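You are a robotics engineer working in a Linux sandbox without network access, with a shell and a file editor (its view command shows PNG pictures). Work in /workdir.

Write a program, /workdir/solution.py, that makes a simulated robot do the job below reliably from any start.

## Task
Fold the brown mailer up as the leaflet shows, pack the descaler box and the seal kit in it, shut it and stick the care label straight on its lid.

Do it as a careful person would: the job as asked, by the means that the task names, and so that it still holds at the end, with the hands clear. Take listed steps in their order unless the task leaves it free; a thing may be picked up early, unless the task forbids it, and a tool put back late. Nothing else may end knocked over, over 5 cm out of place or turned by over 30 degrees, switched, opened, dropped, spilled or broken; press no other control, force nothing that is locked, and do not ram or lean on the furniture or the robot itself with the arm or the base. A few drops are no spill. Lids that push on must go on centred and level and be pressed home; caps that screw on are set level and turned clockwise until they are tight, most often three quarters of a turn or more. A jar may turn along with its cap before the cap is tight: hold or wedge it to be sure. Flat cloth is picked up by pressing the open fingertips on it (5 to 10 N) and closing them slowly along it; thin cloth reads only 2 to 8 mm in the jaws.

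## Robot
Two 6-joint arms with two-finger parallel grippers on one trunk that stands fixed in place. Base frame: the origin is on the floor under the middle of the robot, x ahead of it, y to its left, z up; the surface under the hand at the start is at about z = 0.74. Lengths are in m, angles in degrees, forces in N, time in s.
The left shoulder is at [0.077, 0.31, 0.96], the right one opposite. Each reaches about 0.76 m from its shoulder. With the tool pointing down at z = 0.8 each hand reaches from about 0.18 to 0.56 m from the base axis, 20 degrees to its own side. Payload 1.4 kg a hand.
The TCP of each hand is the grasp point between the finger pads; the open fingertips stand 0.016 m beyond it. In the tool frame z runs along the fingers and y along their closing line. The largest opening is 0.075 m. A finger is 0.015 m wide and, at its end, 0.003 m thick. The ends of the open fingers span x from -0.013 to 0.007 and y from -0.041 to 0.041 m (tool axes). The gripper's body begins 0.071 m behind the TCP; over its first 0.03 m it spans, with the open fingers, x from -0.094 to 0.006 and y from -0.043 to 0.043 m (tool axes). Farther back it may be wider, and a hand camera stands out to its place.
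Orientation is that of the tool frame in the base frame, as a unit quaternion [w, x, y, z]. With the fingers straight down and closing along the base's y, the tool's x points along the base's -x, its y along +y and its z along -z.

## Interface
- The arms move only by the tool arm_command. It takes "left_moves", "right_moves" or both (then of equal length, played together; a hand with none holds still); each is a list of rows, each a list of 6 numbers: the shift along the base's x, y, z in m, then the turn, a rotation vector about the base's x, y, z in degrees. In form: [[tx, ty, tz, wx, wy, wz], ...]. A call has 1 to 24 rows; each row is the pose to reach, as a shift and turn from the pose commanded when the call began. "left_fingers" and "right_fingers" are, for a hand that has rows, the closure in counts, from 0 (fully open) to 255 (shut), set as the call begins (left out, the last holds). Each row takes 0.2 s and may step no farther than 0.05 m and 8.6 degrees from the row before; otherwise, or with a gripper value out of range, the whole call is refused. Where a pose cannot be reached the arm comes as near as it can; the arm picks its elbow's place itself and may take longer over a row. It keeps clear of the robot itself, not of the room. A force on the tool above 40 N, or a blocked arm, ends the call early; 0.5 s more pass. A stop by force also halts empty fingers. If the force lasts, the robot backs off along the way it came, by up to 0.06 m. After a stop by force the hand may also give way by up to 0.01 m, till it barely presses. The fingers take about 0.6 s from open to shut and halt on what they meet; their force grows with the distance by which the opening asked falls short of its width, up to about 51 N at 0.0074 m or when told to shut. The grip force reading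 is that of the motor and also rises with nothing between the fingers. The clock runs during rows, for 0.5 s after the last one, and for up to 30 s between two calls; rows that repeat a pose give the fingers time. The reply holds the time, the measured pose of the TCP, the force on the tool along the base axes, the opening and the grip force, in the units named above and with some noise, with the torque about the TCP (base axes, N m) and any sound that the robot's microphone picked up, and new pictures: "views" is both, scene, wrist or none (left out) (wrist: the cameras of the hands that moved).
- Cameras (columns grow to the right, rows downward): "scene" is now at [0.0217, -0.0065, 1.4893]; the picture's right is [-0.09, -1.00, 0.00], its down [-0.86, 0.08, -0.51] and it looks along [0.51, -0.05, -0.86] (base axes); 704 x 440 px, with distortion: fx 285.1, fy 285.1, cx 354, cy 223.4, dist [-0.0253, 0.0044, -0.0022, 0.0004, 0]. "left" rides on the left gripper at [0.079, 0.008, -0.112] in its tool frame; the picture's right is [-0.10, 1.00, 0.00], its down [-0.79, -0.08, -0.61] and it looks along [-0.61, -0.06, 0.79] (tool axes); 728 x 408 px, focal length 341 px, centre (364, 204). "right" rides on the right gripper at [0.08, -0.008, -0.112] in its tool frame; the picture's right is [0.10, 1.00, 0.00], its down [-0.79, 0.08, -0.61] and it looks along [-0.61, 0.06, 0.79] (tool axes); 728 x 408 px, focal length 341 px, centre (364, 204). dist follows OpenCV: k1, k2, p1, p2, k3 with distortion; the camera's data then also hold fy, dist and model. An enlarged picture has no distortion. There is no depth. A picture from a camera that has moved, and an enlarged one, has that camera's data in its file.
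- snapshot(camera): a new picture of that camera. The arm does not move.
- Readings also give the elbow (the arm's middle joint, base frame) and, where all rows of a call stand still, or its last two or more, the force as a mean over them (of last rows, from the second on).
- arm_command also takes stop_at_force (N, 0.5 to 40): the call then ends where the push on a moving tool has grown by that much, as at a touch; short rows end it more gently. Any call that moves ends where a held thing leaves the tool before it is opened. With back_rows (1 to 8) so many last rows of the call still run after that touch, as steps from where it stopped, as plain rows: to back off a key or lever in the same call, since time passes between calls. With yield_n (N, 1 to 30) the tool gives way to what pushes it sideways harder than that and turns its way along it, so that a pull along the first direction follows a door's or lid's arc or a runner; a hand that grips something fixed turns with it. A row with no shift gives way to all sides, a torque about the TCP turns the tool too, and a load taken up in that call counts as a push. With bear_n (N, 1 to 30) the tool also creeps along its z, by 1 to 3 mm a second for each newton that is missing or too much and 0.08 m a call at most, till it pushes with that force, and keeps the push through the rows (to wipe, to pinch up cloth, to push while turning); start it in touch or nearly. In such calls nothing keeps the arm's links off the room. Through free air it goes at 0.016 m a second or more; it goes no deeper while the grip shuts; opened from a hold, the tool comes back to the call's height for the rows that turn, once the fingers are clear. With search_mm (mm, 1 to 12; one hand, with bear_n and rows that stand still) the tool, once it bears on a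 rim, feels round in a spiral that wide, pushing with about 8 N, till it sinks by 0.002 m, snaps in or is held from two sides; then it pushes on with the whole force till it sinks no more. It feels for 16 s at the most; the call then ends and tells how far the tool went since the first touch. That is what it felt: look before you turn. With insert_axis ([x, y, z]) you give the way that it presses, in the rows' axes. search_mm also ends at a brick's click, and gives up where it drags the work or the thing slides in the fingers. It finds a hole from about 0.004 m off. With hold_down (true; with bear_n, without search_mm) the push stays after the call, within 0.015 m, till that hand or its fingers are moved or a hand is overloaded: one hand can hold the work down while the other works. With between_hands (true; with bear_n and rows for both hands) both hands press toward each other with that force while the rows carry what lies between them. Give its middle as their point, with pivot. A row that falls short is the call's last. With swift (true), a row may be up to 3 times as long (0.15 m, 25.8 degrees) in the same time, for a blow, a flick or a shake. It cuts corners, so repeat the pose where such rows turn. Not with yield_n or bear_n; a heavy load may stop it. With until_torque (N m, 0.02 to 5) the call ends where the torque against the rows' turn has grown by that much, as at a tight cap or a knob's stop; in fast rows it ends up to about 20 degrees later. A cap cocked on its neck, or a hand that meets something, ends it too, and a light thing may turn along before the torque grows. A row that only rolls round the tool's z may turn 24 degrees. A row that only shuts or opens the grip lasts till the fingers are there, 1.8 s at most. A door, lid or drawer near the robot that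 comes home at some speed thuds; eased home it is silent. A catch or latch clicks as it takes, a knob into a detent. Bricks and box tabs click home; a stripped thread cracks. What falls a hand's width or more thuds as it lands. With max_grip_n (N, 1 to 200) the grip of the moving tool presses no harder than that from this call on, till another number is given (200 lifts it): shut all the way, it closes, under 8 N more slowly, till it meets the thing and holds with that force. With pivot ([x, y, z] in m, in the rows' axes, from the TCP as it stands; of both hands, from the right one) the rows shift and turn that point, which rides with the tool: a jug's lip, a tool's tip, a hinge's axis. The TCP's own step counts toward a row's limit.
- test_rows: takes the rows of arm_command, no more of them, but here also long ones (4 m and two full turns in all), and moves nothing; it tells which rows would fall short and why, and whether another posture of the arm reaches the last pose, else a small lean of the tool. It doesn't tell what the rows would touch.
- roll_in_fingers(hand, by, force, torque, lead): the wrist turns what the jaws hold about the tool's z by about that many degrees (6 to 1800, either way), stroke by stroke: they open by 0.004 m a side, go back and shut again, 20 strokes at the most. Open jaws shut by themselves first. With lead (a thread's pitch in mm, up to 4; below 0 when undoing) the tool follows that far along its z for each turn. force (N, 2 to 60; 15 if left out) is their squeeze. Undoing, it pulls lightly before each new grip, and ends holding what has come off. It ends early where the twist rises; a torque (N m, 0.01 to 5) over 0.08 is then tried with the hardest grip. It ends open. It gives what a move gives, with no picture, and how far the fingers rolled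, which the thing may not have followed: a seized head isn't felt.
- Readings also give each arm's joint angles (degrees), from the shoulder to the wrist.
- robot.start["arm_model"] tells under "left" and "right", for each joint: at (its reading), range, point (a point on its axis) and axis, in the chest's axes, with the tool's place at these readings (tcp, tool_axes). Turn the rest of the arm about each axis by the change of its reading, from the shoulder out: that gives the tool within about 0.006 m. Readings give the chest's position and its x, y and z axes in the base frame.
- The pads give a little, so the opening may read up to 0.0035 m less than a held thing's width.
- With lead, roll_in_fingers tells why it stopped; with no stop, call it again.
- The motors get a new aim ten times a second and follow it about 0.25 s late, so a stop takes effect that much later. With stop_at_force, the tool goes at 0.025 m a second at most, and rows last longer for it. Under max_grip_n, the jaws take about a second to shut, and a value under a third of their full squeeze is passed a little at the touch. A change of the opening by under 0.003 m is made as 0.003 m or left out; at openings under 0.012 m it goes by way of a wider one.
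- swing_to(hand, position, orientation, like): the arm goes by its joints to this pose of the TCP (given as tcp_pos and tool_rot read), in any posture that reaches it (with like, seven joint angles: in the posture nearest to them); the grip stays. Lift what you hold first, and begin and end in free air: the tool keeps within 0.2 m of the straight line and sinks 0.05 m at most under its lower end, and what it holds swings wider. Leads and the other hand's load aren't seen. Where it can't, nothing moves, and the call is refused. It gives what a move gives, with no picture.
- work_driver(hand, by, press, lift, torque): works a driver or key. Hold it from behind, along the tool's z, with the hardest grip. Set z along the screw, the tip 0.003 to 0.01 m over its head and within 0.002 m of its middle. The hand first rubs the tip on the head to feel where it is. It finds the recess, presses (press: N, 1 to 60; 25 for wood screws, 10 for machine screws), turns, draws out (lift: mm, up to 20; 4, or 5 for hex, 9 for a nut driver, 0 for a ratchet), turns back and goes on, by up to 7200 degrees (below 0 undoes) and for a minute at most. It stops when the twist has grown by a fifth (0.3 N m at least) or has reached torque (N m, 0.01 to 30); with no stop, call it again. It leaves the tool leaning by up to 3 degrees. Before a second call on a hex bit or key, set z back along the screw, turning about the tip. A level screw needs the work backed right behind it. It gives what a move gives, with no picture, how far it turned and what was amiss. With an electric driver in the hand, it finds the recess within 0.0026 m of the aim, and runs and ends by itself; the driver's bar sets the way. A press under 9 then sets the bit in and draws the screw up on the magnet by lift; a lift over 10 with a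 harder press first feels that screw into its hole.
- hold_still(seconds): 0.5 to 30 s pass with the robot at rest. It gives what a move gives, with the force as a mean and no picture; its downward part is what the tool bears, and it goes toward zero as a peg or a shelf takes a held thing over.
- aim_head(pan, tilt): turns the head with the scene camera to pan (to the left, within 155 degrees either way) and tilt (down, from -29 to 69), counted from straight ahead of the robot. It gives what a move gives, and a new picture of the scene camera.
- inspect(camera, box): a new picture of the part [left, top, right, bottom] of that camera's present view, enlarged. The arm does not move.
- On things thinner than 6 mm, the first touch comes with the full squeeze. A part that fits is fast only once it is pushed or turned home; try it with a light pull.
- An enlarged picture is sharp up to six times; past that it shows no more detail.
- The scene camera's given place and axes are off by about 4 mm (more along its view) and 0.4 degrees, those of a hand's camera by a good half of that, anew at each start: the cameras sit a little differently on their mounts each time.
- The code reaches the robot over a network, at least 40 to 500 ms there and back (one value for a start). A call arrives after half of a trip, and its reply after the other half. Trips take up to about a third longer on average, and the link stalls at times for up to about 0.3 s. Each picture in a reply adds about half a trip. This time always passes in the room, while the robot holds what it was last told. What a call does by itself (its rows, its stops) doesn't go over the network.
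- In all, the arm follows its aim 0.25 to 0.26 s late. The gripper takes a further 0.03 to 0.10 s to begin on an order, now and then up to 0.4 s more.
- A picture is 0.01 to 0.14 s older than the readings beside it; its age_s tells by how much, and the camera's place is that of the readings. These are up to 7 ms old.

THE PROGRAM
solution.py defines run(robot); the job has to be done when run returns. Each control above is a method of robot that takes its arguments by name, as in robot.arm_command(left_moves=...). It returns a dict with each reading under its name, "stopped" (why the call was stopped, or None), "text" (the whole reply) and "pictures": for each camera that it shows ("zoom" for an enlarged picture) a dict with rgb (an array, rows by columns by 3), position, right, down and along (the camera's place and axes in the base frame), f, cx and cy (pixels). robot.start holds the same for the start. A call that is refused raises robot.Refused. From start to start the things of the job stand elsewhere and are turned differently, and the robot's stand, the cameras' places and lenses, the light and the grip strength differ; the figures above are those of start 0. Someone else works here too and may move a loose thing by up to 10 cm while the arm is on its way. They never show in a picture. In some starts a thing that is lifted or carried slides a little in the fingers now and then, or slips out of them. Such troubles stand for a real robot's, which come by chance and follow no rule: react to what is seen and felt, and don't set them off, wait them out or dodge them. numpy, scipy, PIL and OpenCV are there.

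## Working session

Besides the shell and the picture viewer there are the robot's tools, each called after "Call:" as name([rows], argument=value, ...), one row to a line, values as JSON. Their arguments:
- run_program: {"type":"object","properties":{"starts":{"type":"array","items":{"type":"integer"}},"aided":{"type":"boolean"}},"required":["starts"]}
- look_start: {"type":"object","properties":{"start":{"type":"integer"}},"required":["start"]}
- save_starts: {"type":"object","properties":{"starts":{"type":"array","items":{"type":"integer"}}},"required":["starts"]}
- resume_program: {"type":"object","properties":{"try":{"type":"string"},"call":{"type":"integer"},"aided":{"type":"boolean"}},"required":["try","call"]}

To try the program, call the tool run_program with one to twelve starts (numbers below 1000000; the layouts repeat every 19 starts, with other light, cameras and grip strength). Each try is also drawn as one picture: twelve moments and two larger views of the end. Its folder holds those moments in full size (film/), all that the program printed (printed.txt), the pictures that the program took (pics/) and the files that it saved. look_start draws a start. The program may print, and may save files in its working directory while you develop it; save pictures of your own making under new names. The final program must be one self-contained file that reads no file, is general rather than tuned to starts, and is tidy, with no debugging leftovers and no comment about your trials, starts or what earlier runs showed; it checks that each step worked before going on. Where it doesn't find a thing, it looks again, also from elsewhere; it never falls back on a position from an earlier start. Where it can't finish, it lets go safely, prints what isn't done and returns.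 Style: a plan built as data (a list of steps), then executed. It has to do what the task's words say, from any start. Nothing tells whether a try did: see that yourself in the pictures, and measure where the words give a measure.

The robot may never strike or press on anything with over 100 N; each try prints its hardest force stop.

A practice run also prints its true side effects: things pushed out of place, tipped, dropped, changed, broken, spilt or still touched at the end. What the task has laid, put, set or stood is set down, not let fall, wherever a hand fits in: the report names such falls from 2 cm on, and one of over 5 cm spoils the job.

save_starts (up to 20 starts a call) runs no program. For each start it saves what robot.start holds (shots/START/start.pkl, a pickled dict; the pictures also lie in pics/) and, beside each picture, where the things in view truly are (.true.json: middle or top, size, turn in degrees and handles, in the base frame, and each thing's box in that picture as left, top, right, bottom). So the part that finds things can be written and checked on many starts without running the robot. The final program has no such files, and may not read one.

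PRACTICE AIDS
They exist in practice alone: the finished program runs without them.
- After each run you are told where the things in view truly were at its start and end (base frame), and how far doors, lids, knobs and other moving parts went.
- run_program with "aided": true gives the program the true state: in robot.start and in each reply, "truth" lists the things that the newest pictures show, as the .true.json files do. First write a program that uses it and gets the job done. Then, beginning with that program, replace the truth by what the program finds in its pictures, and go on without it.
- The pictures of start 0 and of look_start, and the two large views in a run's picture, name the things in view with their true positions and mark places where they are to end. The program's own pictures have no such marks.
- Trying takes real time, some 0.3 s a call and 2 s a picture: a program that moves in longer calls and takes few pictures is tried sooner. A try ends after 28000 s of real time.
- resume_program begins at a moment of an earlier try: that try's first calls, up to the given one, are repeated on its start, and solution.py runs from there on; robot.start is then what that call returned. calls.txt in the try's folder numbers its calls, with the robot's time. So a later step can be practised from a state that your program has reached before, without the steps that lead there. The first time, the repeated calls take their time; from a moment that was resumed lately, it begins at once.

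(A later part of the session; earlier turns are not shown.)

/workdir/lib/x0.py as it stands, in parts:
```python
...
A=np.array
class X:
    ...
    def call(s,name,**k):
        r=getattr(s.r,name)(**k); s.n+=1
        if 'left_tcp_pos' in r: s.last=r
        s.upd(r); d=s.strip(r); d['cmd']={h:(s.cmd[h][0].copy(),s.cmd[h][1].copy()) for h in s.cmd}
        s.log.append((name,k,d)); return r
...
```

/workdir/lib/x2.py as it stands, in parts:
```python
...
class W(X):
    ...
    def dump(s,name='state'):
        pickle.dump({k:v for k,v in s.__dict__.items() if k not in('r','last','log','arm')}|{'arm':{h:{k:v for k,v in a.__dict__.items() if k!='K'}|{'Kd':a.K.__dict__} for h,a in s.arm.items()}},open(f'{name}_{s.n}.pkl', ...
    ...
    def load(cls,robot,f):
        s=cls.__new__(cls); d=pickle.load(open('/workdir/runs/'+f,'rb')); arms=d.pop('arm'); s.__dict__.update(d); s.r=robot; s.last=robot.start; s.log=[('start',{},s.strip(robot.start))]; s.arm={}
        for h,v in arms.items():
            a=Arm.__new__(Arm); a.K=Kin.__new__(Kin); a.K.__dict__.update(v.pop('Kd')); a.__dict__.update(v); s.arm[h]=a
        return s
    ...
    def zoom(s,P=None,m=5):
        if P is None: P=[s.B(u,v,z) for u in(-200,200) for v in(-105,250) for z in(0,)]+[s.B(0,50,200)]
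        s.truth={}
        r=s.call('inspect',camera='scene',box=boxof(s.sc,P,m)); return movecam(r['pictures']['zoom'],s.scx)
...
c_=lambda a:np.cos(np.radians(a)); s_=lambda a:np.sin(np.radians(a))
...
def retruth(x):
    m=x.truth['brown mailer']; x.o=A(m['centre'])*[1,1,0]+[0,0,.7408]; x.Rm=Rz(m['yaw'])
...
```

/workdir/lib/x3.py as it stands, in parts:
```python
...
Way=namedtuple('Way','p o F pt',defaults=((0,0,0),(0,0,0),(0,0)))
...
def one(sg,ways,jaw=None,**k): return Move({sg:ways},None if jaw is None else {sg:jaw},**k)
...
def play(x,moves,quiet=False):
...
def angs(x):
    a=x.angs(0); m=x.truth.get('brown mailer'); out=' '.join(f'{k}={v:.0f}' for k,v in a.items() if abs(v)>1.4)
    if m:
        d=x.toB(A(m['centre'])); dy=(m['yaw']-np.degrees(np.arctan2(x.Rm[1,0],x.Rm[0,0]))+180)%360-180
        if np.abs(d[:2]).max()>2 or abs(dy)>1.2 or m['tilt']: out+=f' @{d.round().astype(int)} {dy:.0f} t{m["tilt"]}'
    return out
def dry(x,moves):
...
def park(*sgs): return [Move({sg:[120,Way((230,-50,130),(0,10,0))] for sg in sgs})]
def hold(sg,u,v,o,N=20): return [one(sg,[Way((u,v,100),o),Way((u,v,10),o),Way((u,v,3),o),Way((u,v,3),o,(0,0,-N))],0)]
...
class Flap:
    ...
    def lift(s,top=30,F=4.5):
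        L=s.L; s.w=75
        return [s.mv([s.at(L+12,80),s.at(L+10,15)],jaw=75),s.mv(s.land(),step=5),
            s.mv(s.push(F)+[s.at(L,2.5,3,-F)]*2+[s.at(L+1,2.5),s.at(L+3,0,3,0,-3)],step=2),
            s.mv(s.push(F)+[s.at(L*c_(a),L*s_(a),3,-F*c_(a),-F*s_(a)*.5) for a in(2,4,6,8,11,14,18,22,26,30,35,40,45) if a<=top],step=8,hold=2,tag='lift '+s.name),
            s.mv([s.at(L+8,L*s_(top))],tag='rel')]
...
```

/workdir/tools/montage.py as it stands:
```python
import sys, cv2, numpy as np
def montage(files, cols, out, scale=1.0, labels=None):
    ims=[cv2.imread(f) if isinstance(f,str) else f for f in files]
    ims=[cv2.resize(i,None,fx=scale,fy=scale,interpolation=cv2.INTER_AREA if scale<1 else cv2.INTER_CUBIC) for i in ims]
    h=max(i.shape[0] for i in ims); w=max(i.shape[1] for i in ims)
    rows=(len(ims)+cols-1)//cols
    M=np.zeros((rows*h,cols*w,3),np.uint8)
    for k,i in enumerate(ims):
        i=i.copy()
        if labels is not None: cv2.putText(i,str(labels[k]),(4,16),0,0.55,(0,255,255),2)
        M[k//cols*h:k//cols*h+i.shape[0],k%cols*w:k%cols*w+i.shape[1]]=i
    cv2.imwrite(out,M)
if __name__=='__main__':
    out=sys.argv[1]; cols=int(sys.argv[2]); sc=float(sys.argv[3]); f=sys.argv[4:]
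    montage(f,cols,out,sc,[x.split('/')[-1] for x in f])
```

```bash
cd /workdir; cat lib/x2.py lib/x3.py exp/e15.py; cat runs/031_start14/calls.txt | cut -c1-150; cat b.sh last.sh
```

```text
from scipy.optimize import least_squares
from scipy.ndimage import map_coordinates
ZT=0.74
def cardness(rgb):
    f=cv2.GaussianBlur(rgb.astype(np.float32),(0,0),0.7)+8
    return np.log(f[...,0]/f[...,1])*0.6+np.log(f[...,0]/f[...,2])*0.4, f.mean(2)
def samples(P,step=0.003):
    S=[];T=[]
    for a,b in zip(P,np.roll(P,-1,0)):
        L=np.linalg.norm(b-a)
        if L<0.006: continue
        n=max(1,int(L/step))
        for k in range(n): S.append(a+(b-a)*(k+.5)/n); T.append((b-a)/L)
    return A(S),A(T)
def movecam(c,x):
    d=dict(c); R=rv(x[3:6]); d['position']=c['position']+x[:3]*1e-3
    for k in('right','down','along'): d[k]=R@c[k]
    return d
def fitflat(c,view,x,prior,ranges):
    """view(x)->(camera, origin, rotation)"""
    S0,T0=samples(flat_outline()); N0=np.cross(T0,[0,0,1]); x0=x.copy()
    cn,br=cardness(c['rgb'])
    def pr(x,P):
        d,o,Rm=view(x); return proj(d,P@Rm.T+o)
    for rg in ranges:
        u=pr(x,S0); t=pr(x,S0+T0*1e-3)-u; t/=np.linalg.norm(t,axis=1)[:,None]; n=np.c_[t[:,1],-t[:,0]]
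        n*=np.sign(((pr(x,S0+N0*1e-3)-u)*n).sum(1))[:,None]
        k=np.arange(-rg-3,rg+3.1,0.5); Q=u[:,None]+n[:,None]*k[None,:,None]-0.5
        v=map_coordinates(cn,[Q[...,1],Q[...,0]],order=1,cval=np.nan); b=map_coordinates(br,[Q[...,1],Q[...,0]],order=1,cval=np.nan)
        g=v[:,:-8]-v[:,8:]; g[(np.minimum(b[:,:-8],b[:,8:])<70)|~np.isfinite(g)]=0
        d,o,Rm=view(x)
        i=g.argmax(1); gm=g.max(1); ok=(gm>0.12)&((S0@Rm.T+o-d['position'])@d['along']>0.02)
        wg=np.clip(g-0.6*gm[:,None],0,None)*(np.abs(np.arange(g.shape[1])[None]-i[:,None])<8); off=(wg*k[4:-4]).sum(1)/(wg.sum(1)+1e-9)
        tg=u+n*off[:,None]
        if ok.sum()<30: return None
        f=lambda x:np.r_[((pr(x,S0[ok])-tg[ok])*n[ok]).sum(1),(x-x0)/prior]
        r=least_squares(f,x,loss='cauchy',f_scale=max(0.5,rg/6)); x=r.x
    res=r.fun[:-len(x)]
    return x,int((np.abs(res)<1).sum()),r.jac.T@r.jac
KP=A([80,80,80,20,10,10.])
BAND=A([.14,.4,.24,.33,.22,.18])
class Arm:
    PRIOR=A([.7,.7,.7,2,2,2.5]+[6,6,4,.6,.6,.6]+[2,2,2,.22,.22,.22]+[.06,.08,.35])
    def __init__(s,h,start):
        s.h=h; s.K=Kin(start['arm_model'][h],A(start['chest position'])); s.th=np.zeros(len(s.PRIOR)); s.obs=[]
        s.q=s.K.q0.copy(); s.dir=np.zeros(6); s.bias=np.zeros(6); s.goal=None
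    def grav(s,q):
        p,R,P,W=s.K.fk(q,True)
        com=A([(P[1]+P[2])/2,(P[2]+P[3])/2,(P[3]+P[4])/2,P[5],P[5]+R[:,2]*0.05]); m=A([1.47,.98,.47,.4,.6])
        return A([np.cross(com[j-1:]-P[j],[0,0,-9.81])@W[j]@m[j-1:] for j in(1,2,3)])
    def fk(s,q,th=None,g=None):
        th=s.th if th is None else th; q=q+th[:6]; q[1:4]+=th[18:21]*(s.grav(q) if g is None else g)
        p,R=s.K.fk(q); B=rv(th[9:12]); o=s.K.pt[1]
        return o+th[6:9]*1e-3+B@(p-o),B@R
    def jq(s,r):
        return s.K.ik(A(r[s.h+'_tcp_pos']),q2R(r[s.h+'_tool_rot']),A(r[s.h+'_joint angles'])[s.K.ix],n=3)[0]
    def pose(s,r): return s.fk(s.jq(r))
    def ik(s,p,R,q):
        for _ in range(3):
            pn,Rn=s.K.fk(q); pt,Rt=s.fk(q)
            q,e=s.K.ik(pn+p-pt,R@Rt.T@Rn,q)
        return q,e
    def camera(s,c,r,th=None,q=None,g=None):
        th=s.th if th is None else th; q=s.jq(r) if q is None else q
        p0,R0=A(r[s.h+'_tcp_pos']),s.K.fk(q)[1]; p,R=s.fk(q,th,g); d=dict(c)
        d['position']=p+R@(R0.T@(c['position']-p0)+th[12:15]*1e-3); M=R@rv(th[15:18])@R0.T
        for k in('right','down','along'): d[k]=M@c[k]
        return d
    def see(s,r,o,Rm):
        c=r['pictures'][s.h]; c0=s.camera(c,r)
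        fit=fitflat(c,lambda x:(movecam(c0,x),o,Rm),np.zeros(6),A([20,20,20,4,4,4.]),(40,25,12,6,4,3) if len(s.obs)<3 else (15,8,4,3))
        if fit is None or fit[1]<140: print('  cal: bad view'); return None
        x,n,I=fit; d=movecam(c0,x); del d['rgb']
        lever=(s.pose(r)[0]-d['position'])*1e3*np.pi/180; G=np.eye(6); G[:3,3:]=-np.cross(np.eye(3),lever).T
        C=np.linalg.inv(I)*1.0+G@np.diag(A([.5,.5,.4,.12,.12,.12])**2)@G.T
        q=s.jq(r)
        s.obs.append(({k:v for k,v in c.items() if k!='rgb'},{s.h+'_tcp_pos':r[s.h+'_tcp_pos']},q,s.grav(q),d,np.linalg.inv(np.linalg.cholesky(C))))
        s.solve(); return (x[:3]+np.cross(x[3:],lever)).round(1),x[3:].round(2),n
    def solve(s):
        ax=lambda c:A([c['right'],c['down'],c['along']]).T
        def f(th):
            out=[(th-s.MEAN)/s.PRIOR]
            for c,r,q,g,d,W in s.obs:
                e=s.camera(c,r,th,q,g); M=ax(e)@ax(d).T
                out.append(W@np.r_[(e['position']-d['position'])*1e3,np.degrees(A([M[2,1]-M[1,2],M[0,2]-M[2,0],M[1,0]-M[0,1]])/2)])
            return np.concatenate(out)
        s.th=least_squares(f,s.th,loss='soft_l1',f_scale=2,max_nfev=6).x
    MEAN=A([0]*18+[.05,.08,.35])
TIP=A([0.0005,0,0.016])
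class W(X):
    def __init__(s,robot):
        X.__init__(s,robot); s.arm={h:Arm(h,robot.start) for h in('left','right')}; s.scx=np.zeros(6); s.o=None
        for h,a in s.arm.items(): a.goal=a.pose(s.last)
    def dump(s,name='state'):
        pickle.dump({k:v for k,v in s.__dict__.items() if k not in('r','last','log','arm')}|{'arm':{h:{k:v for k,v in a.__dict__.items() if k!='K'}|{'Kd':a.K.__dict__} for h,a in s.arm.items()}},open(f'{name}_{s.n}.pkl','wb'))
    @classmethod
    def load(cls,robot,f):
        s=cls.__new__(cls); d=pickle.load(open('/workdir/runs/'+f,'rb')); arms=d.pop('arm'); s.__dict__.update(d); s.r=robot; s.last=robot.start; s.log=[('start',{},s.strip(robot.start))]; s.arm={}
        for h,v in arms.items():
            a=Arm.__new__(Arm); a.K=Kin.__new__(Kin); a.K.__dict__.update(v.pop('Kd')); a.__dict__.update(v); s.arm[h]=a
        return s
    def tip(s,h):
        p,R=s.arm[h].pose(s.last); return p+R@s.pt(h),R
    def pt(s,h): return getattr(s.arm[h],'pt',TIP)
    def use(s,h,y=0,x=0,z=0): s.arm[h].pt=TIP+A([x,y,z])*1e-3
    def B(s,u,v,z): return s.o*[1,1,0]+s.Rm@A([u,v,z])*1e-3+[0,0,ZT]
    def toB(s,p): return (p-s.o*[1,1,0]-[0,0,ZT])@s.Rm*1e3
    def plan(s,h,wps,step,deg):
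        a=s.arm[h]; TIP=s.pt(h); p,R=a.goal; p=p+R@TIP; F=getattr(a,'F',np.zeros(3)); out=[]
        for wp in wps:
            p1=A(wp[0],float); R1=R if wp[1] is None else wp[1]; w=rvec(R1@R.T); F1=s.Rm@A(wp[2],float) if len(wp)>2 else np.zeros(3)
            n=int(max(1,np.ceil(np.linalg.norm(p1-p)/step-1e-6),np.ceil(np.linalg.norm(w)/deg-1e-6),np.ceil(np.linalg.norm(F1-F)/2)))
            out+=[(p+(p1-p)*k/n,rv(w*k/n)@R,F+(F1-F)*k/n) for k in range(1,n+1)]; p,R,F=p1,R1,F1
        return [(p-R@TIP,R,F) for p,R,F in out]
    def mv(s,left=None,right=None,lf=None,rf=None,step=0.025,deg=5,views=None,hold=0,**kw):
        P={h:s.plan(h,w,step,deg) for h,w in(('left',left),('right',right)) if w is not None}
        C={}
        for h,path in P.items():
            a=s.arm[h]; C[h]=[]
            for p,R,F in path:
                q,e=a.ik(p,R,a.q)
                if e>2e-3: print('  IK fail',h,s.toB(p).round(),q.round(),round(e,4))
                a.dir=np.clip(a.dir+(q-a.q)/0.15,-1,1); a.q=q
                push=np.degrees(a.K.jac(q).T@np.r_[F,np.cross(R@s.pt(h),F)]/KP)
                C[h].append(a.K.fk(np.clip(q+a.dir*BAND+a.bias+push,a.K.lim[:,0]+.1,a.K.lim[:,1]-.1)))
            a.goal=path[-1][:2]; a.F=path[-1][2]
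        r=s.go(left=C.get('left'),right=C.get('right'),lf=lf,rf=rf,step=0.049,deg=8.5,views=views,hold=hold,**kw)
        if r['stopped']:
            for h in P: s.arm[h].goal=s.arm[h].pose(s.last); s.arm[h].q=s.arm[h].jq(s.last)
        return r
    def rep(s,tag='',hs=('left','right')):
        out=f'#{s.n} {tag}'
        for h in hs:
            p,R=s.tip(h); g,Rg=s.arm[h].goal
            out+=f' | {h[0]} {np.round(s.toB(p),1)} e{np.round((p-g-Rg@s.pt(h))@s.Rm*1e3,1)} F{np.round(A(s.last[h+"_wrist_force"])@s.Rm,1)} w{s.last[h+"_grip_width"]*1e3:.1f}'
        print(out)
    def zoom(s,P=None,m=5):
        if P is None: P=[s.B(u,v,z) for u in(-200,200) for v in(-105,250) for z in(0,)]+[s.B(0,50,200)]
        s.truth={}
        r=s.call('inspect',camera='scene',box=boxof(s.sc,P,m)); return movecam(r['pictures']['zoom'],s.scx)
    def angs(s,pr=True):
        a={n:s.truth['brown mailer '+t]['now'] for n,t in TNAME.items() if 'brown mailer '+t in s.truth}; m=s.truth.get('brown mailer',{})
        if pr: print('    ang',' '.join(f'{k}={v:.0f}' for k,v in a.items() if abs(v)>0.6),'| at',m.get('centre'),m.get('yaw'),m.get('tilt'))
        return a
    def locate(s,first=False):
        c=s.zoom([s.B(u,v,0) for u in(-205,205) for v in(-110,110)]+[s.B(u,250,0) for u in(-125,125)],m=10); o,Rm=s.o,s.Rm
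        view=lambda x:(movecam(c,x[3:]),o+[x[0]*1e-3,x[1]*1e-3,0],Rz(x[2])@Rm)
        k=1 if first else 1e-3
        x,n,I=fitflat(c,view,np.zeros(9),A([50,50,10]+list(k*A([3,3,4,.3,.3,.3]))),(30,15,8,4,3))
        _,s.o,s.Rm=view(x)
        if first: s.scx=x[3:]
        print('locate',s.o,np.degrees(np.arctan2(s.Rm[1,0],s.Rm[0,0])).round(2),n,x[3:].round(2))
PARK={'left':([0.27,0.40,0.93],DOWN),'right':([0.27,-0.40,0.93],DOWN)}
def tool(yaw,tx=0,ty=0): return rv([tx,ty,0])@Rz(yaw)@DOWN
def calibrate(x):
    m=x.truth['brown mailer']; c=A(m['centre']); x.o=c*[1,1,0]+[0,0,0.7408]; x.Rm=Rz(m['yaw'])
    x.mv(left=[PARK['left']],right=[PARK['right']])
    r=x.call('aim_head',pan=float(np.degrees(np.arctan2(c[1],c[0])))/2,tilt=62); x.sc=r['pictures']['scene']
    x.locate(True); mid=x.B(0,45,0)
    for h,sg in(('right',1),('left',-1)):
        for yaw,tx,ty,d in[(0,15,-10,.12),(-30,30,0,.09),(20,0,-25,.08),(60,35,5,.10),(100,10,-25,.09),(130,25,10,.1),(80,-15,0,.09),(30,-10,15,.1)]:
            R=tool(sg*yaw,sg*tx,ty); al=R@A([-.35,0,.94]); cam=mid-al*(d+.12)/-al[2]; p=cam-R@A([.08,0,-.128])
            q,e=x.arm[h].ik(p-R@TIP,R,x.arm[h].q)
            if e>1e-4 or p[2]<0.78: print('skip',h,yaw,p); continue
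            r=x.mv(**{h:[(p,R)]},views='wrist',deg=7,step=.035,hold=1); print(h,yaw,x.arm[h].see(r,x.o,x.Rm),end=''); x.rep(hs=[h])
        print(x.arm[h].th.round(2))
        x.mv(**{h:[(x.tip(h)[0]*[1,1,0]+[0,0,.88],None),PARK[h]]})

c_=lambda a:np.cos(np.radians(a)); s_=lambda a:np.sin(np.radians(a))
def pr(x,tag,keys=None,hs=('left','right')):
    a=x.angs(0); m=x.truth.get('brown mailer',{}); out=f'#{x.n} {tag}'
    for h in hs: out+=f' {h[0]}{x.toB(x.tip(h)[0]).round(0).astype(int)}F{(A(x.last[h+"_wrist_force"])@x.Rm).round(0).astype(int)}'
    out+=' '+' '.join(f'{k}={v:.0f}' for k,v in a.items() if (abs(v)>0.9 if keys is None else k in keys))
    if m: out+=f' @{x.toB(A(m["centre"])).round(0).astype(int)} {(m["yaw"]-np.degrees(np.arctan2(x.Rm[1,0],x.Rm[0,0]))+180)%360-180:.0f} t{m["tilt"]}'
    print(out); return a
def retruth(x):
    m=x.truth['brown mailer']; x.o=A(m['centre'])*[1,1,0]+[0,0,.7408]; x.Rm=Rz(m['yaw'])
def run(robot):
    x=W.load(robot,STATE) if STATE else W(robot); t0=time.time()
    try: main(x)
    finally: x.save(); x.dump(); print('end call',x.n,'real',round(time.time()-t0))
from collections import namedtuple
import re
Z=A([0,0,1.])
HAND={1:'right',-1:'left'}; SD={1:'R',-1:'L'}
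Way=namedtuple('Way','p o F pt',defaults=((0,0,0),(0,0,0),(0,0)))
def Move(ways,jaw=None,step=25,hold=0,tag=None,**kw): return dict(ways=ways,jaw=jaw or {},step=step,hold=hold,tag=tag,kw=kw)
def one(sg,ways,jaw=None,**k): return Move({sg:ways},None if jaw is None else {sg:jaw},**k)
def world(x,sg,w):
    m=A([sg,1,1.]); yaw,tu,tv=w.o
    return x.B(*(A(w.p)*m)),x.Rm@rv([0,sg*tu,0])@rv([-tv,0,0])@Rz(90+sg*yaw)@DOWN,x.Rm@(A(w.F)*m),TIP+A([w.pt[0],sg*w.pt[1],0])*1e-3
def rows(x,sg,ways,state,step,deg=6):
    """state: tcp,R,F -> list of (tcp,R,F,pt)"""
    p,R,F=state; out=[]
    for w in ways:
        if isinstance(w,(int,float)): out.append(None); p1=p*[1,1,0]+[0,0,ZT+w*1e-3]-(R@TIP)*[0,0,1]; R1=R; F1=np.zeros(3); pt=np.zeros(3); out.pop()
        else: p1,R1,F1,pt=world(x,sg,w)
        p=p+R@pt; t=rvec(R1@R.T)
        n=int(max(1,np.ceil(np.linalg.norm(p1-p)/step*1e3-1e-6),np.ceil(np.linalg.norm(t)/deg-1e-6),np.ceil(np.linalg.norm(F1-F)/2.5)))
        for k in range(1,n+1):
            Rk=rv(t*k/n)@R; out.append((p+(p1-p)*k/n-Rk@pt,Rk,F+(F1-F)*k/n,pt))
        p,R,F=out[-1][:3]
    return out
def play(x,moves,quiet=False):
    for m in moves:
        C={}
        for sg,ways in m['ways'].items():
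            a=x.arm[HAND[sg]]; path=rows(x,sg,ways,(*a.goal,getattr(a,'Fw',np.zeros(3))),m['step']); c=C[HAND[sg]]=[]
            for p,R,F,pt in path:
                q,e=a.ik(p,R,a.q)
                if e>2e-3: raise RuntimeError(f'IK {m["tag"]} {sg} {x.toB(p).round()} {q.round()}')
                a.dir=np.clip(a.dir+(q-a.q)/0.15,-1,1); a.q=q
                push=np.degrees(a.K.jac(q).T@np.r_[F,np.cross(R@pt,F)]/KP)
                c.append(a.K.fk(np.clip(q+a.dir*BAND+a.bias+push,a.K.lim[:,0]+.1,a.K.lim[:,1]-.1)))
            a.goal=path[-1][:2]; a.Fw=path[-1][2]; a.pt=path[-1][3] if path[-1][3].any() else TIP
        J={sg:round(255*(1-w/75)) for sg,w in m['jaw'].items()}
        x.go(left=C.get('left'),right=C.get('right'),lf=J.get(-1),rf=J.get(1),step=.049,deg=8.5,hold=m['hold'],**m['kw'])
        if m['tag'] and not quiet:
            out=f"#{x.n} {m['tag']}"
            for sg in m['ways']:
                h=HAND[sg]; a=x.arm[h]; p=x.tip(h)[0]; out+=f' {h[0]}{x.toB(p).round().astype(int)}e{((p-a.goal[0]-a.goal[1]@a.pt)@x.Rm*1e3).round().astype(int)}'
            print(out,angs(x))
def angs(x):
    a=x.angs(0); m=x.truth.get('brown mailer'); out=' '.join(f'{k}={v:.0f}' for k,v in a.items() if abs(v)>1.4)
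    if m:
        d=x.toB(A(m['centre'])); dy=(m['yaw']-np.degrees(np.arctan2(x.Rm[1,0],x.Rm[0,0]))+180)%360-180
        if np.abs(d[:2]).max()>2 or abs(dy)>1.2 or m['tilt']: out+=f' @{d.round().astype(int)} {dy:.0f} t{m["tilt"]}'
    return out
def dry(x,moves):
    st={sg:(*x.arm[HAND[sg]].goal,np.zeros(3)) for sg in(1,-1)}; L=[]
    for i,m in enumerate(moves):
        P={sg:rows(x,sg,w,st[sg],40,12) for sg,w in m['ways'].items()}
        for k in range(max(map(len,P.values()))):
            for sg in P: st[sg]=P[sg][min(k,len(P[sg])-1)][:3]
            L.append((i,m['tag'],dict(st)))
    bad=0
    for j in range(0,len(L),21):
        k={}
        for sg in(1,-1):
            a=x.arm[HAND[sg]]; p0,R0=x.cmd[HAND[sg]]; q=a.q; out=[]
            for i,tag,s in L[j:j+21]:
                q,e=a.ik(*s[sg][:2],q); p,R=a.K.fk(q); out.append([float(v) for v in(*(p-p0),*rvec(R@R0.T))])
                if e>2e-3: print(' dry IK',i,tag,sg,x.toB(s[sg][0]).round(),q.round()); bad+=1; break
            out+=out[-1:]*(len(L[j:j+21])-len(out)); k[HAND[sg]+'_moves']=[[out[0][0],out[0][1]-sg*.08,out[0][2]+.05]+out[0][3:]]+out
        t=x.r.test_rows(**k)['text']; x.ntest=getattr(x,'ntest',0)+1
        for hand,rs,n,why in re.findall(r'(\w+) hand would fall short: row ([\d, ]+) \(row (\d+): ([^;]*);',t):
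            rs=[int(r) for r in rs.split(',') if int(r)>1]
            if rs: i,tag,s=L[j+rs[0]-2]; print(' dry',hand,'move',i,tag,len(rs),why[:40],x.toB(s[1][0]).round(),x.toB(s[-1][0]).round()); bad+=1
    if bad: raise RuntimeError('dry')
def park(*sgs): return [Move({sg:[120,Way((230,-50,130),(0,10,0))] for sg in sgs})]
def hold(sg,u,v,o,N=20): return [one(sg,[Way((u,v,100),o),Way((u,v,10),o),Way((u,v,3),o),Way((u,v,3),o,(0,0,-N))],0)]
def unhold(sg): return [one(sg,[4,100])]
class Flap:
    def __init__(s,sg,name,O,e,L,yaw,k,lean=0):
        s.sg=sg; s.name=name; s.O=A([*O,0]); s.e=A([*e,0.]); s.L=L; s.yaw=yaw; s.lean=lean; s.k=k; s.w=75
        s.side=np.sign(A([-c_(yaw),-s_(yaw),0])@s.e)
    def o(s,t): return (s.yaw,t*s.e[0]+s.lean*abs(s.e[1]),t*s.e[1]-s.lean*abs(s.e[0]))
    def at(s,d,z,t=3,Fd=0,Fz=0): return Way(s.O+s.e*d+Z*z,s.o(t),Fd*s.e+Fz*Z,(0,s.side*s.w/2))
    def mv(s,w,**k): return one(s.sg,w,**k)
    def land(s): L=s.L; return [s.at(L+8,8),s.at(L+4,3),s.at(L+4,0,3,0,-3)]
    def push(s,F=4.5): L=s.L; return [s.at(L,0,3,-F,-3),s.at(L,0,3,-F-1.5,-3),s.at(L,0,3,-F)]
    def lift(s,top=30,F=4.5):
        L=s.L; s.w=75
        return [s.mv([s.at(L+12,80),s.at(L+10,15)],jaw=75),s.mv(s.land(),step=5),
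            s.mv(s.push(F)+[s.at(L,2.5,3,-F)]*2+[s.at(L+1,2.5),s.at(L+3,0,3,0,-3)],step=2),
            s.mv(s.push(F)+[s.at(L*c_(a),L*s_(a),3,-F*c_(a),-F*s_(a)*.5) for a in(2,4,6,8,11,14,18,22,26,30,35,40,45) if a<=top],step=8,hold=2,tag='lift '+s.name),
            s.mv([s.at(L+8,L*s_(top))],tag='rel')]
    def arc(s,a,t,ov,load=1,Fin=0):
        m=max(a,90-t); f=load*s.k*np.radians(min(.55*a+3,75))/(s.L-ov)*1e3; fin=Fin*np.clip((70-a)/25,0,1)
        return s.at(s.L*c_(a)-ov*c_(m)+1*s_(m),max(0,.75+s.L*s_(a)-ov*s_(m)-1.5*c_(m)*(a>90)),t,-f*s_(a)-fin*c_(a),f*c_(a)-fin*s_(a))
    def fold(s,a0,a1,T=20,ov=10,Fin=3): return [s.arc(a,float(np.interp(a,[10,40,120,170],[3,T,T,12])),ov,1,Fin) for a in np.r_[np.arange(a0,a1,8),a1]]
    def back(s,a0,a1,ov=10): return [s.arc(a,15,ov,(a-a1)/(a0-a1)) for a in np.linspace(a0,a1,6)]
STATE='021_start14/state_31.pkl'
def main(x):
    f=Flap(1,'front',(50,-46),(0,-1),57.8,90,.136); x.call('snapshot',camera='scene')
    M=hold(-1,45,25,(0,35,0))+f.lift()+[f.mv(f.land(),step=8),f.mv(f.push(3),step=2),f.mv(f.fold(10,66),step=10,tag='66'),f.mv(f.fold(74,125),step=10,tag='125')]
    M+=unhold(-1)+park(-1)+[f.mv(f.fold(133,165),step=10,hold=12,tag='165'),f.mv(f.back(165,90)+[f.at(15,45,15),100],tag='rel')]+park(1)
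    dry(x,M); play(x,M); x.zoom(); print(angs(x))
1 2.0 s arm_command
2 3.2 s aim_head
3 3.4 s inspect
4 6.2 s arm_command
5 8.7 s arm_command
6 11.8 s arm_command
7 14.5 s arm_command
8 17.4 s arm_command
9 19.8 s arm_command
10 22.9 s arm_command
11 27.9 s arm_command
12 31.4 s arm_command
13 33.7 s arm_command
14 36.7 s arm_command
15 39.4 s arm_command
16 42.3 s arm_command
17 44.7 s arm_command
18 50.5 s arm_command
19 51.9 s arm_command
20 55.8 s arm_command
21 57.2 s arm_command
22 58.7 s arm_command
23 62.8 s arm_command
24 64.0 s arm_command
25 65.5 s arm_command
26 69.6 s arm_command
27 70.7 s arm_command
28 72.2 s arm_command
29 76.4 s arm_command
30 80.9 s arm_command
31 81.0 s inspect
32 81.2 s snapshot
33 81.5 s test_rows
34 81.7 s test_rows
35 81.9 s test_rows
36 82.2 s test_rows
37 82.4 s test_rows
38 82.6 s test_rows
39 82.7 s test_rows
40 88.2 s arm_command
41 90.5 s arm_command
42 94.8 s arm_command
43 96.6 s arm_command
44 99.7 s arm_command
45 103.7 s arm_command
46 104.8 s arm_command
47 106.6 s arm_command
48 108.3 s arm_command
49 110.6 s arm_command
50 113.0 s arm_command
51 116.0 s arm_command
52 118.5 s arm_command
53 122.5 s arm_command
54 124.9 s arm_command
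55 129.0 s arm_command
56 129.1 s inspect
#!/bin/bash
cat "$@" > /workdir/solution.py; python3 -m py_compile /workdir/solution.py
#!/bin/bash
cd /workdir; R=$(ls -d runs/* | tail -1); echo $R; cut -c1-${W:-220} $R/printed.txt | head -${N:-200}
python3 tools/montage.py scratch/a.png ${C:-3} ${S:-0.8} $(ls $R/pics/*.png | grep -v '/000_' | grep "${G:-png}" | tail -${T:-12})
```

View /workdir/start0/pics/000_scene.png

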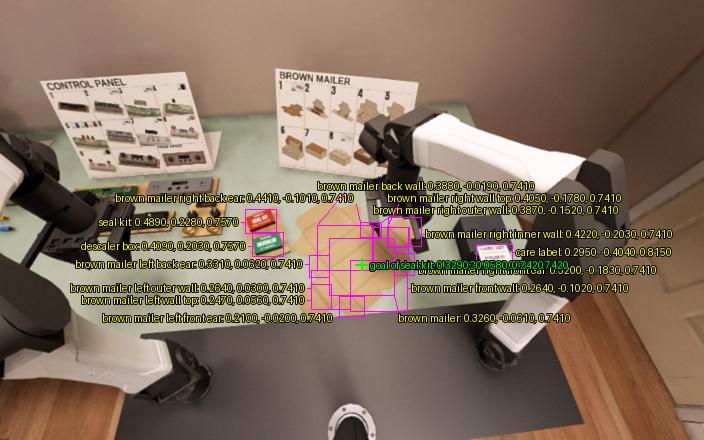

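```bash
cd /workdir; ls runs/031_start14 runs/031_start14/pics runs/031_start14/film scratch; cat shots/14/pics/000_scene.true.json | python3 -c "
import json,sys
d=json.load(sys.stdin)
for t in (d if isinstance(d,list) else d.get('things',d)): print(t)
" | cut -c1-260
```

```text
runs/031_start14:
calls.txt
film
film.png
log.pkl
pics
printed.txt
solution.py
state_49.pkl

runs/031_start14/film:
00_81s.png
01_81s.png
02_81s.png
03_88s.png
04_95s.png
05_104s.png
06_104s.png
07_111s.png
08_118s.png
09_125s.png
10_125s.png
11_129s.png

runs/031_start14/pics:
048_zoom.json
048_zoom.png
049_scene.json
049_scene.png
079_zoom.json
079_zoom.png

scratch:
a.png
b.png
calib.pkl
f_0_left.png
f_0_right.png
f_10_left.png
f_10_right.png
f_11_left.png
f_11_right.png
f_12_left.png
f_12_right.png
f_13_left.png
f_13_right.png
f_14_left.png
f_14_right.png
f_15_left.png
f_15_right.png
f_16_left.png
f_16_right.png
f_17_left.png
f_17_right.png
f_18_left.png
f_18_right.png
f_1_left.png
f_1_right.png
f_2_left.png
f_2_right.png
f_3_left.png
f_3_right.png
f_4_left.png
f_4_right.png
f_5_left.png
f_5_right.png
f_6_left.png
f_6_right.png
f_7_left.png
f_7_right.png
f_8_left.png
f_8_right.png
f_9_left.png
f_9_right.png
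gd.pkl
gs.pkl
lay.py
m0.png
m1.png
reach.py
t.py
{'name': 'brown mailer', 'centre': [0.319, -0.082, 0.741], 'size': [0.161, 0.092, 0.002], 'yaw': -91.0, 'tilt': 0, 'foot_top_z': [0.74, 0.742], 'box': [315, 204, 391, 253]}
{'name': 'descaler box', 'centre': [0.352, 0.183, 0.757], 'size': [0.078, 0.048, 0.018], 'yaw': -109.0, 'tilt': 0, 'foot_top_z': [0.748, 0.766], 'box': [215, 223, 255, 249]}
{'name': 'brown mailer inside', 'top': [0.323, -0.082, 0.742], 'size': [0.122, 0.066], 'yaw': -91.0}
{'name': 'seal kit', 'centre': [0.433, 0.159, 0.757], 'size': [0.078, 0.048, 0.018], 'yaw': -104.0, 'tilt': 0, 'foot_top_z': [0.748, 0.766], 'box': [224, 193, 261, 214]}
{'name': 'care label', 'centre': [0.389, -0.513, 0.815], 'size': [0.08, 0.046, 0.0], 'yaw': -55.0, 'tilt': 0, 'foot_top_z': [0.815, 0.816], 'box': [508, 134, 540, 166]}
{'name': 'brown mailer right inner wall', 'centre': [0.316, -0.253, 0.741], 'handles': [[0.315, -0.274, 0.741]], 'moves': 'turns', 'axis': [-1.0, 0.02, 0.0], 'pivot': [0.316, -0.225, 0.741], 'now': -0.0, 'shut_open': [90.0, 0.0], 'box': [407, 197, 439, 233]}
{'name': 'brown mailer right wall top', 'centre': [0.316, -0.223, 0.741], 'moves': 'turns', 'axis': [-1.0, 0.02, 0.0], 'pivot': [0.316, -0.22, 0.741], 'now': -0.0, 'shut_open': [90.0, 0.0], 'box': [404, 200, 417, 233]}
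{'name': 'brown mailer right outer wall', 'centre': [0.317, -0.192, 0.741], 'moves': 'turns', 'axis': [-1.0, 0.02, 0.0], 'pivot': [0.318, -0.162, 0.741], 'now': -0.0, 'shut_open': [90.0, 0.0], 'box': [381, 199, 415, 239]}
{'name': 'brown mailer right front ear', 'centre': [0.244, -0.178, 0.741], 'handles': [[0.248, -0.193, 0.741]], 'moves': 'turns', 'axis': [-1.0, 0.02, 0.0], 'pivot': [0.242, -0.158, 0.741], 'now': -0.0, 'shut_open': [90.0, 0.0], 'box': [390, 237, 411, 263]}
{'name': 'brown mailer right back ear', 'centre': [0.39, -0.181, 0.741], 'handles': [[0.386, -0.195, 0.741]], 'moves': 'turns', 'axis': [-1.0, 0.02, 0.0], 'pivot': [0.393, -0.161, 0.741], 'now': 0.0, 'shut_open': [90.0, 0.0], 'box': [375, 183, 396, 203]}
{'name': 'trim ring', 'centre': [0.481, 0.39, 0.758], 'size': [0.04, 0.04, 0.006], 'yaw': -90.0, 'tilt': 0, 'foot_top_z': [0.755, 0.761], 'box': [134, 197, 152, 213]}
{'name': 'trim ring', 'centre': [0.481, 0.32, 0.758], 'size': [0.04, 0.04, 0.006], 'yaw': -90.0, 'tilt': 0, 'foot_top_z': [0.755, 0.761], 'box': [165, 192, 182, 207]}
{'name': 'brown mailer right lid wing', 'centre': [0.467, -0.178, 0.741], 'handles': [[0.475, -0.199, 0.741]], 'moves': 'turns', 'axis': [-1.0, 0.02, 0.0], 'pivot': [0.466, -0.157, 0.741], 'now': 0.0, 'shut_open': [90.0, 0.0], 'box': [365, 156, 387, 183]}
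{'name': 'brown mailer front wall', 'centre': [0.245, -0.08, 0.741], 'moves': 'turns', 'axis': [0.02, 1.0, 0.0], 'pivot': [0.273, -0.081, 0.741], 'now': 0.0, 'shut_open': [90.0, 0.0], 'box': [322, 239, 396, 277]}
{'name': 'brown mailer back wall', 'centre': [0.394, -0.083, 0.741], 'moves': 'turns', 'axis': [-0.02, -1.0, 0.0], 'pivot': [0.365, -0.082, 0.741], 'now': -0.0, 'shut_open': [90.0, 0.0], 'box': [311, 183, 380, 217]}
{'name': 'panel dial', 'centre': [0.529, 0.39, 0.756], 'size': [0.028, 0.028, 0.017], 'yaw': -90.0, 'tilt': 0, 'foot_top_z': [0.748, 0.765], 'box': [136, 182, 152, 195]}
```

View /workdir/runs/031_start14/pics/079_zoom.png

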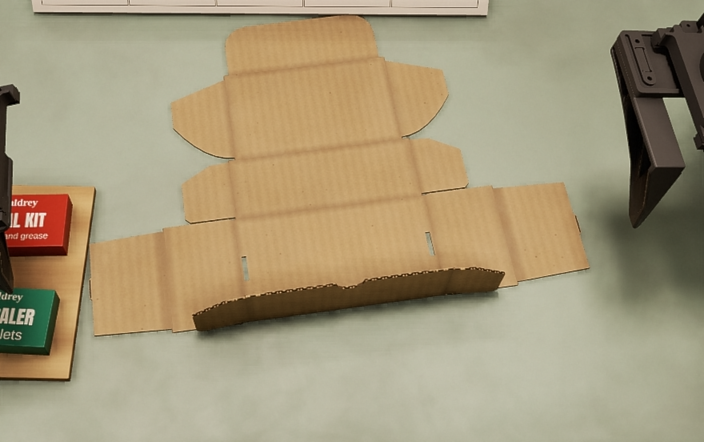

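```bash
cd /workdir; cat runs/031_start14/printed.txt; ls runs/*/pics | grep -c zoom; python3 - <<'E'
import json
for k in range(19):
    d=json.load(open(f'shots/{k}/pics/000_scene.true.json'))
    d=d if isinstance(d,list) else d.get('things',d)
    g={t['name']:t for t in d}
    print(k,[ (n[:8],g[n]['centre'][:2],g[n]['yaw']) for n in ('brown mailer','descaler box','seal kit','care label') if n in g])
E
```

```text
#38 lift front r[ 54 -93  28]e[ 4  3 -1] front=27
#39 rel r[  51 -112   29]e[1 0 0] front=8
#42 66 r[ 53 -71  44]e[ 3 -4  0] front=57
#43 125 r[ 52 -15  42]e[2 4 1] front=125
#46 165 r[51  2 26]e[ 1  2 11] front=149 feR=-16 feL=-16 @[0 5 1] 2 t0
#47 rel r[ 51 -26  99]e[ 1 -1 -1] front=85 feR=-5 feL=-5 @[-2 12  1] 2 t0
feR=-5 feL=-5 @[-2 12  1] 2 t0
end call 49 real 33
102
0 [('brown ma', [0.326, -0.061], -56.0), ('descaler', [0.409, 0.203], -75.0), ('seal kit', [0.489, 0.228], -70.0), ('care lab', [0.295, -0.404], -91.0)]
1 [('brown ma', [0.408, -0.038], -104.0), ('descaler', [0.562, 0.267], 16.0), ('seal kit', [0.535, 0.347], 21.0), ('care lab', [0.431, -0.333], -98.0)]
2 [('brown ma', [0.33, -0.107], -94.0), ('descaler', [0.275, 0.246], -111.0), ('seal kit', [0.355, 0.22], -106.0), ('care lab', [0.321, -0.427], -99.0)]
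3 [('brown ma', [0.454, -0.038], -109.0), ('descaler', [0.484, 0.392], -164.0), ('seal kit', [0.51, 0.312], -159.0), ('care lab', [0.539, -0.341], -83.0)]
4 [('brown ma', [0.384, -0.026], -110.0), ('descaler', [0.403, 0.204], -22.0), ('seal kit', [0.431, 0.283], -17.0), ('care lab', [0.494, -0.383], -126.0)]
5 [('brown ma', [0.375, 0.059], -96.0), ('descaler', [0.374, 0.29], -8.0), ('seal kit', [0.382, 0.373], -3.0), ('care lab', [0.474, -0.271], -115.0)]
6 [('brown ma', [0.416, 0.016], -106.0), ('descaler', [0.398, 0.265], -105.0), ('seal kit', [0.48, 0.248], -100.0), ('care lab', [0.523, -0.354], -107.0)]
7 [('brown ma', [0.383, -0.033], -57.0), ('descaler', [0.499, 0.327], 82.0), ('seal kit', [0.415, 0.335], 88.0), ('care lab', [0.389, -0.364], -62.0)]
8 [('brown ma', [0.401, -0.092], -111.0), ('descaler', [0.488, 0.298], -79.0), ('seal kit', [0.57, 0.318], -74.0), ('care lab', [0.465, -0.409], -83.0)]
9 [('brown ma', [0.472, -0.019], 130.0), ('descaler', [0.483, 0.251], 53.0), ('seal kit', [0.414, 0.298], 58.0), ('care lab', [0.521, -0.323], -98.0)]
10 [('brown ma', [0.319, -0.005], -75.0), ('descaler', [0.353, 0.281], -157.0), ('seal kit', [0.389, 0.205], -152.0), ('care lab', [0.416, -0.363], -79.0)]
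11 [('brown ma', [0.279, 0.106], -106.0), ('descaler', [0.337, 0.342], -89.0), ('seal kit', [0.421, 0.347], -84.0), ('care lab', [0.308, -0.315], -71.0)]
12 [('brown ma', [0.467, -0.096], -123.0), ('descaler', [0.576, 0.266], -173.0), ('seal kit', [0.589, 0.183], -168.0), ('care lab', [0.466, -0.467], -83.0)]
13 [('brown ma', [0.328, -0.147], -115.0), ('descaler', [0.488, 0.153], 42.0), ('seal kit', [0.429, 0.213], 47.0), ('care lab', [0.475, -0.423], -80.0)]
14 [('brown ma', [0.319, -0.082], -91.0), ('descaler', [0.352, 0.183], -109.0), ('seal kit', [0.433, 0.159], -104.0), ('care lab', [0.389, -0.513], -55.0)]
15 [('brown ma', [0.385, -0.165], -69.0), ('descaler', [0.429, 0.181], -11.0), ('seal kit', [0.441, 0.264], -6.0), ('care lab', [0.463, -0.465], -91.0)]
16 [('brown ma', [0.381, -0.135], -85.0), ('descaler', [0.416, 0.214], -5.0), ('seal kit', [0.419, 0.298], 0.0), ('care lab', [0.503, -0.453], -81.0)]
17 [('brown ma', [0.433, 0.087], -122.0), ('descaler', [0.391, 0.391], -149.0), ('seal kit', [0.438, 0.321], -144.0), ('care lab', [0.471, -0.325], -95.0)]
18 [('brown ma', [0.341, -0.009], -100.0), ('descaler', [0.336, 0.233], 49.0), ('seal kit', [0.27, 0.285], 54.0), ('care lab', [0.313, -0.463], -55.0)]
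```

```bash
cd /workdir; cat > exp/e16.py <<'E'
STATE='031_start14/state_49.pkl'
def earway(s,e,o,r=31,z=12,load=1):
    d=A([c_(e),-s*s_(e),0]); n=A([-s_(e),-s*c_(e),0]); f=load*.048*np.radians(np.clip(.55*e+3,0,80))/r*1e3
    return Way(A([78.4,s*46,z])+r*d-n*(6*abs(c_(e))+1.7*abs(s_(e))+.75),o,f*n)
def main(x):
    x.call('snapshot',camera='scene'); retruth(x); o=(0,40,0)
    M=hold(-1,45,10,(0,30,0))
    M+=[one(1,[Way((112,-80,90),o),Way((110,-76,12),o)],0),one(1,[earway(-1,e,o) for e in range(-10,91,10)],tag='90'),one(1,[earway(-1,e,o) for e in range(100,151,10)],tag='150'),
        one(1,[earway(-1,e,o) for e in(160,170,178)],hold=10,tag='178'),one(1,[earway(-1,e,o,load=(e-90)/80) for e in range(160,89,-14)]+[Way((100,-15,12),o),80],tag='rel')]
    f=Flap(1,'side',(141,-20),(1,0),58.6,0,.04)
    M+=f.lift()
    dry(x,M); play(x,M); x.zoom(); x.dump('mid'); print('calls',x.n,x.ntest)
    sp=lambda u,z,t,l=0,w=0,F=(0,0,0),v=-10:Way((u,v,z),(0,t,l),F,(0,-w/2))
    M=[one(1,[sp(225,20,30)],0),one(1,[sp(208,3,30),sp(197,2,30)],step=8,tag='under'),one(1,[sp(188,12,35),sp(175,28,40),sp(160,42,45)],step=8,tag='a'),
       one(1,[sp(135,52,50,-10)],step=10,tag='b'),one(1,[sp(108,50,55,-20)],step=10,tag='c'),one(1,[sp(84,45,55,-25,F=(-1.5,0,0),v=-4)],step=10,tag='d'),
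       one(1,[sp(83,45,55,-25,40,(-1.5,0,0),-4)],40,tag='open'),one(1,[sp(83,45,25,-25,40,(-1.5,0,0),-4)],tag='t25'),one(1,[sp(83,42,0,-25,40,(-1,0,0),-4)],tag='t0'),
       one(1,[sp(83,25,0,-25,40,(-1,0,0),-4)],step=6,tag='down'),one(1,[sp(83,18,0,-25,22,(0,0,0),-4)],22,tag='22'),one(1,[sp(82,16,0,-25,7,(0,0,0),-4)],0,hold=4,tag='pinch',max_grip_n=20)]
    dry(x,M); play(x,M); x.zoom(); print(x.last['text'][-300:])
    play(x,[one(1,[sp(86,16,0,-25,16,(0,0,0),-4)],16,tag='open'),one(1,[100],tag='up')]+park(1)); x.zoom(); print(angs(x))
E
./b.sh lib/x[0-3].py exp/e16.py
```

```text
(no output)
```

Call:
resume_program(try="031_start14", call=56, aided=true)

```text
start 14: the program ran to its end; ended at 186 s after 36 calls; force stops 0; side effects: cs box is still touched; picture: runs/032_start14/film.png
truly, at the start (base frame, m): brown mailer middle [0.319, -0.082, 0.741], turned -91.0 degrees; descaler box middle [0.352, 0.183, 0.757], turned -109.0 degrees; brown mailer inside top [0.323, -0.082, 0.742], turned -91.0 degrees; seal kit middle [0.433, 0.159, 0.757], turned -104.0 degrees; care label middle [0.389, -0.513, 0.815], turned -55.0 degrees; brown mailer right inner wall middle [0.316, -0.253, 0.741], turned to -0.0 degrees (shut 90.0, open 0.0); brown mailer right wall top middle [0.316, -0.223, 0.741], turned to -0.0 degrees (shut 90.0, open 0.0); brown mailer right outer wall middle [0.317, -0.192, 0.741], turned to -0.0 degrees (shut 90.0, open 0.0); brown mailer right front ear middle [0.244, -0.178, 0.741], turned to -0.0 degrees (shut 90.0, open 0.0); brown mailer right back ear middle [0.39, -0.181, 0.741], turned to 0.0 degrees (shut 90.0, open 0.0); trim ring middle [0.481, 0.39, 0.758], turned -90.0 degrees; trim ring middle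 [0.481, 0.32, 0.758], turned -90.0 degrees; brown mailer right lid wing middle [0.467, -0.178, 0.741], turned to 0.0 degrees (shut 90.0, open 0.0); brown mailer front wall middle [0.245, -0.08, 0.741], turned to 0.0 degrees (shut 90.0, open 0.0); brown mailer back wall middle [0.394, -0.083, 0.741], turned to -0.0 degrees (shut 90.0, open 0.0); panel dial middle [0.529, 0.39, 0.756], turned -90.0 degrees
truly, at the end (base frame, m): brown mailer middle [0.39, -0.071, 0.741], turned -89.0 degrees; descaler box middle [0.36, 0.195, 0.757], turned -100.0 degrees; brown mailer inside top [0.394, -0.071, 0.742], turned -89.0 degrees; seal kit middle [0.442, 0.183, 0.757], turned -96.0 degrees; care label middle [0.389, -0.513, 0.815], turned -55.0 degrees; brown mailer left outer wall middle [0.387, 0.039, 0.741], turned to 0.1 degrees (shut 90.0, open 0.0); brown mailer left back ear middle [0.461, 0.029, 0.741], turned to 0.1 degrees (shut 90.0, open 0.0); brown mailer left front ear middle [0.33, 0.026, 0.766], turned to -4.5 degrees (shut 90.0, open 0.0); brown mailer back wall middle [0.465, -0.069, 0.741], turned to 0.0 degrees (shut 90.0, open 0.0); brown mailer front wall middle [0.333, -0.072, 0.768], turned to 68.2 degrees (shut 90.0, open 0.0); brown mailer left wall top middle [0.387, 0.07, 0.741], turned to 0.2 degrees (shut 90.0, open 0.0); brown mailer left inner wall middle [0.386, 0.101, 0.741], turned to 0.1 degrees (shut 90.0, open 0.0); brown mailer right front ear middle [0.354, -0.15, 0.774], turned to 90.6 degrees (shut 90.0, open 0.0); brown mailer left lid wing middle [0.537, 0.026, 0.741], turned to 0.1 degrees (shut 90.0, open 0.0); brown mailer lid middle [0.539, -0.068, 0.741], turned to -0.0 degrees (shut 90.0, open 0.0); brown mailer right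 inner wall middle [0.394, -0.243, 0.741], turned to 0.2 degrees (shut 90.0, open 0.0)
truly, parts that move: brown mailer right inner wall turns from 90 (shut) to 0 (open) degrees: -0 at the start, -0 to 14.8 on the way, 0.2 at the end; brown mailer right wall top turns from 90 (shut) to 0 (open) degrees: -0 at the start, -0 to 14.7 on the way, 0.1 at the end; brown mailer right outer wall turns from 90 (shut) to 0 (open) degrees: -0 at the start, -0 to 0.8 on the way, 0.2 at the end; brown mailer right front ear turns from 90 (shut) to 0 (open) degrees: -0 at the start, -16.5 to 172 on the way, 90.6 at the end; brown mailer right back ear turns from 90 (shut) to 0 (open) degrees: 0 at the start, 0 to 0 on the way, 0 at the end; brown mailer right lid wing turns from 90 (shut) to 0 (open) degrees: 0 at the start, 0 to 0 on the way, 0 at the end; brown mailer front wall turns from 90 (shut) to 0 (open) degrees: 0 at the start, 0 to 149.1 on the way, 68.2 at the end; brown mailer back wall turns from 90 (shut) to 0 (open) degrees: -0 at the start, -0 to 0.1 on the way, 0 at the end
#53 90 r[ 78 -15  13]e[-3  0  1] front=90 feR=95 feL=-5
#54 150 r[ 51 -31  12]e[-4 -7  0] front=78 feR=162 feL=-5
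#55 178 r[ 46 -38  13]e[-2  0  1] front=68 feR=172 feL=-5
#56 rel r[ 98 -14  82]e[-2  1  2] front=68 feR=97 feL=-5
#60 lift side r[191 -20  29]e[-1  0 -1] front=68 feR=97 topR=15 inR=15 feL=-4
#61 rel r[209 -21  30]e[ 2 -1  1] front=68 feR=97 feL=-4
calls 62 12
#64 under r[203 -10   3]e[6 0 1] front=68 feR=97 feL=-4
#65 a r[161 -10  41]e[ 1  0 -1] front=68 feR=97 feL=-4
#66 b r[136  -9  51]e[ 1  1 -1] front=68 feR=97 feL=-4
#67 c r[108 -10  50]e[0 0 0] front=68 feR=97 feL=-4
#68 d r[81 -7 46]e[-3 -3  1] front=68 feR=97 feL=-4
#69 open r[80 -8 46]e[-3 -4  1] front=68 feR=97 feL=-4
#70 t25 r[77 -6 47]e[-6 -2  2] front=68 feR=97 feL=-4
#71 t0 r[78 -5 42]e[-5 -1  0] front=68 feR=97 feL=-4
#72 down r[77 -4 25]e[-6  0  0] front=68 feR=97 feL=-4
#73 22 r[82 -5 17]e[-1 -1 -1] front=68 feR=97 feL=-4
#74 pinch r[83 -5 14]e[ 1 -1 -2] front=68 feR=91 feL=-4
t_joint angles: [27.2, 25.1, 0.0, 128.5, 2.9, 99.5, 26.4]
right_elbow: [0.1771, -0.2399, 1.1989]
right joints allow a turn about the tool's z of: [90.0, -150.0]
chest position: [-0.0004, -0.0, 0.9601]
chest axes: [[1.0, 0.0, 0.0003], [0.0, 1.0, 0.0], [-0.0003, 0.0, 1.0]]
head pan, tilt: [-7.2, 62.1]
#76 open r[87 -5 14]e[ 1 -1 -2] front=68 feR=91 feL=-4
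#77 up r[ 79  -4 100]e[1 0 0] front=68 feR=91 feL=-4
front=68 feR=91 feL=-4
end call 79 real 30
```

```bash
cd /workdir
cat > exp/e17.py <<'E'
STATE='031_start14/state_49.pkl'
def main(x):
    x.call('snapshot',camera='scene'); retruth(x); o=(90,0,0)
    def at(a,side,gap=0):
        r=55; n=A([0,s_(a),c_(a)]); return Way(A([50,-46-r*c_(a),.75+r*s_(a)])-side*n*(2.5+gap),(90,0,-side*12+ (90-a)*-.5 if side>0 else 15))
    M=hold(-1,45,10,(0,30,0))
    M+=[one(1,[Way((50,-30,90),o),at(100,-1,3)],0)]
    for a in(78,70,62,54):
        M+=[one(1,[at(a,-1)],step=4,hold=5,tag=f'to {a}'),one(1,[at(95,-1,3)],step=4,tag='  rel')]
    M+=[one(1,[80,Way((50,-90,80),o),at(50,1,5)])]
    for a in(80,90,100,110,125):
        M+=[one(1,[at(b,1) for b in np.linspace(60,a,6)],step=4,hold=5,tag=f'to {a}'),one(1,[at(b,1,3) for b in np.linspace(a,55,6)],step=4,tag='  rel')]
    play(x,M)
E
./b.sh lib/x[0-3].py exp/e17.py
```

```text
(no output)
```

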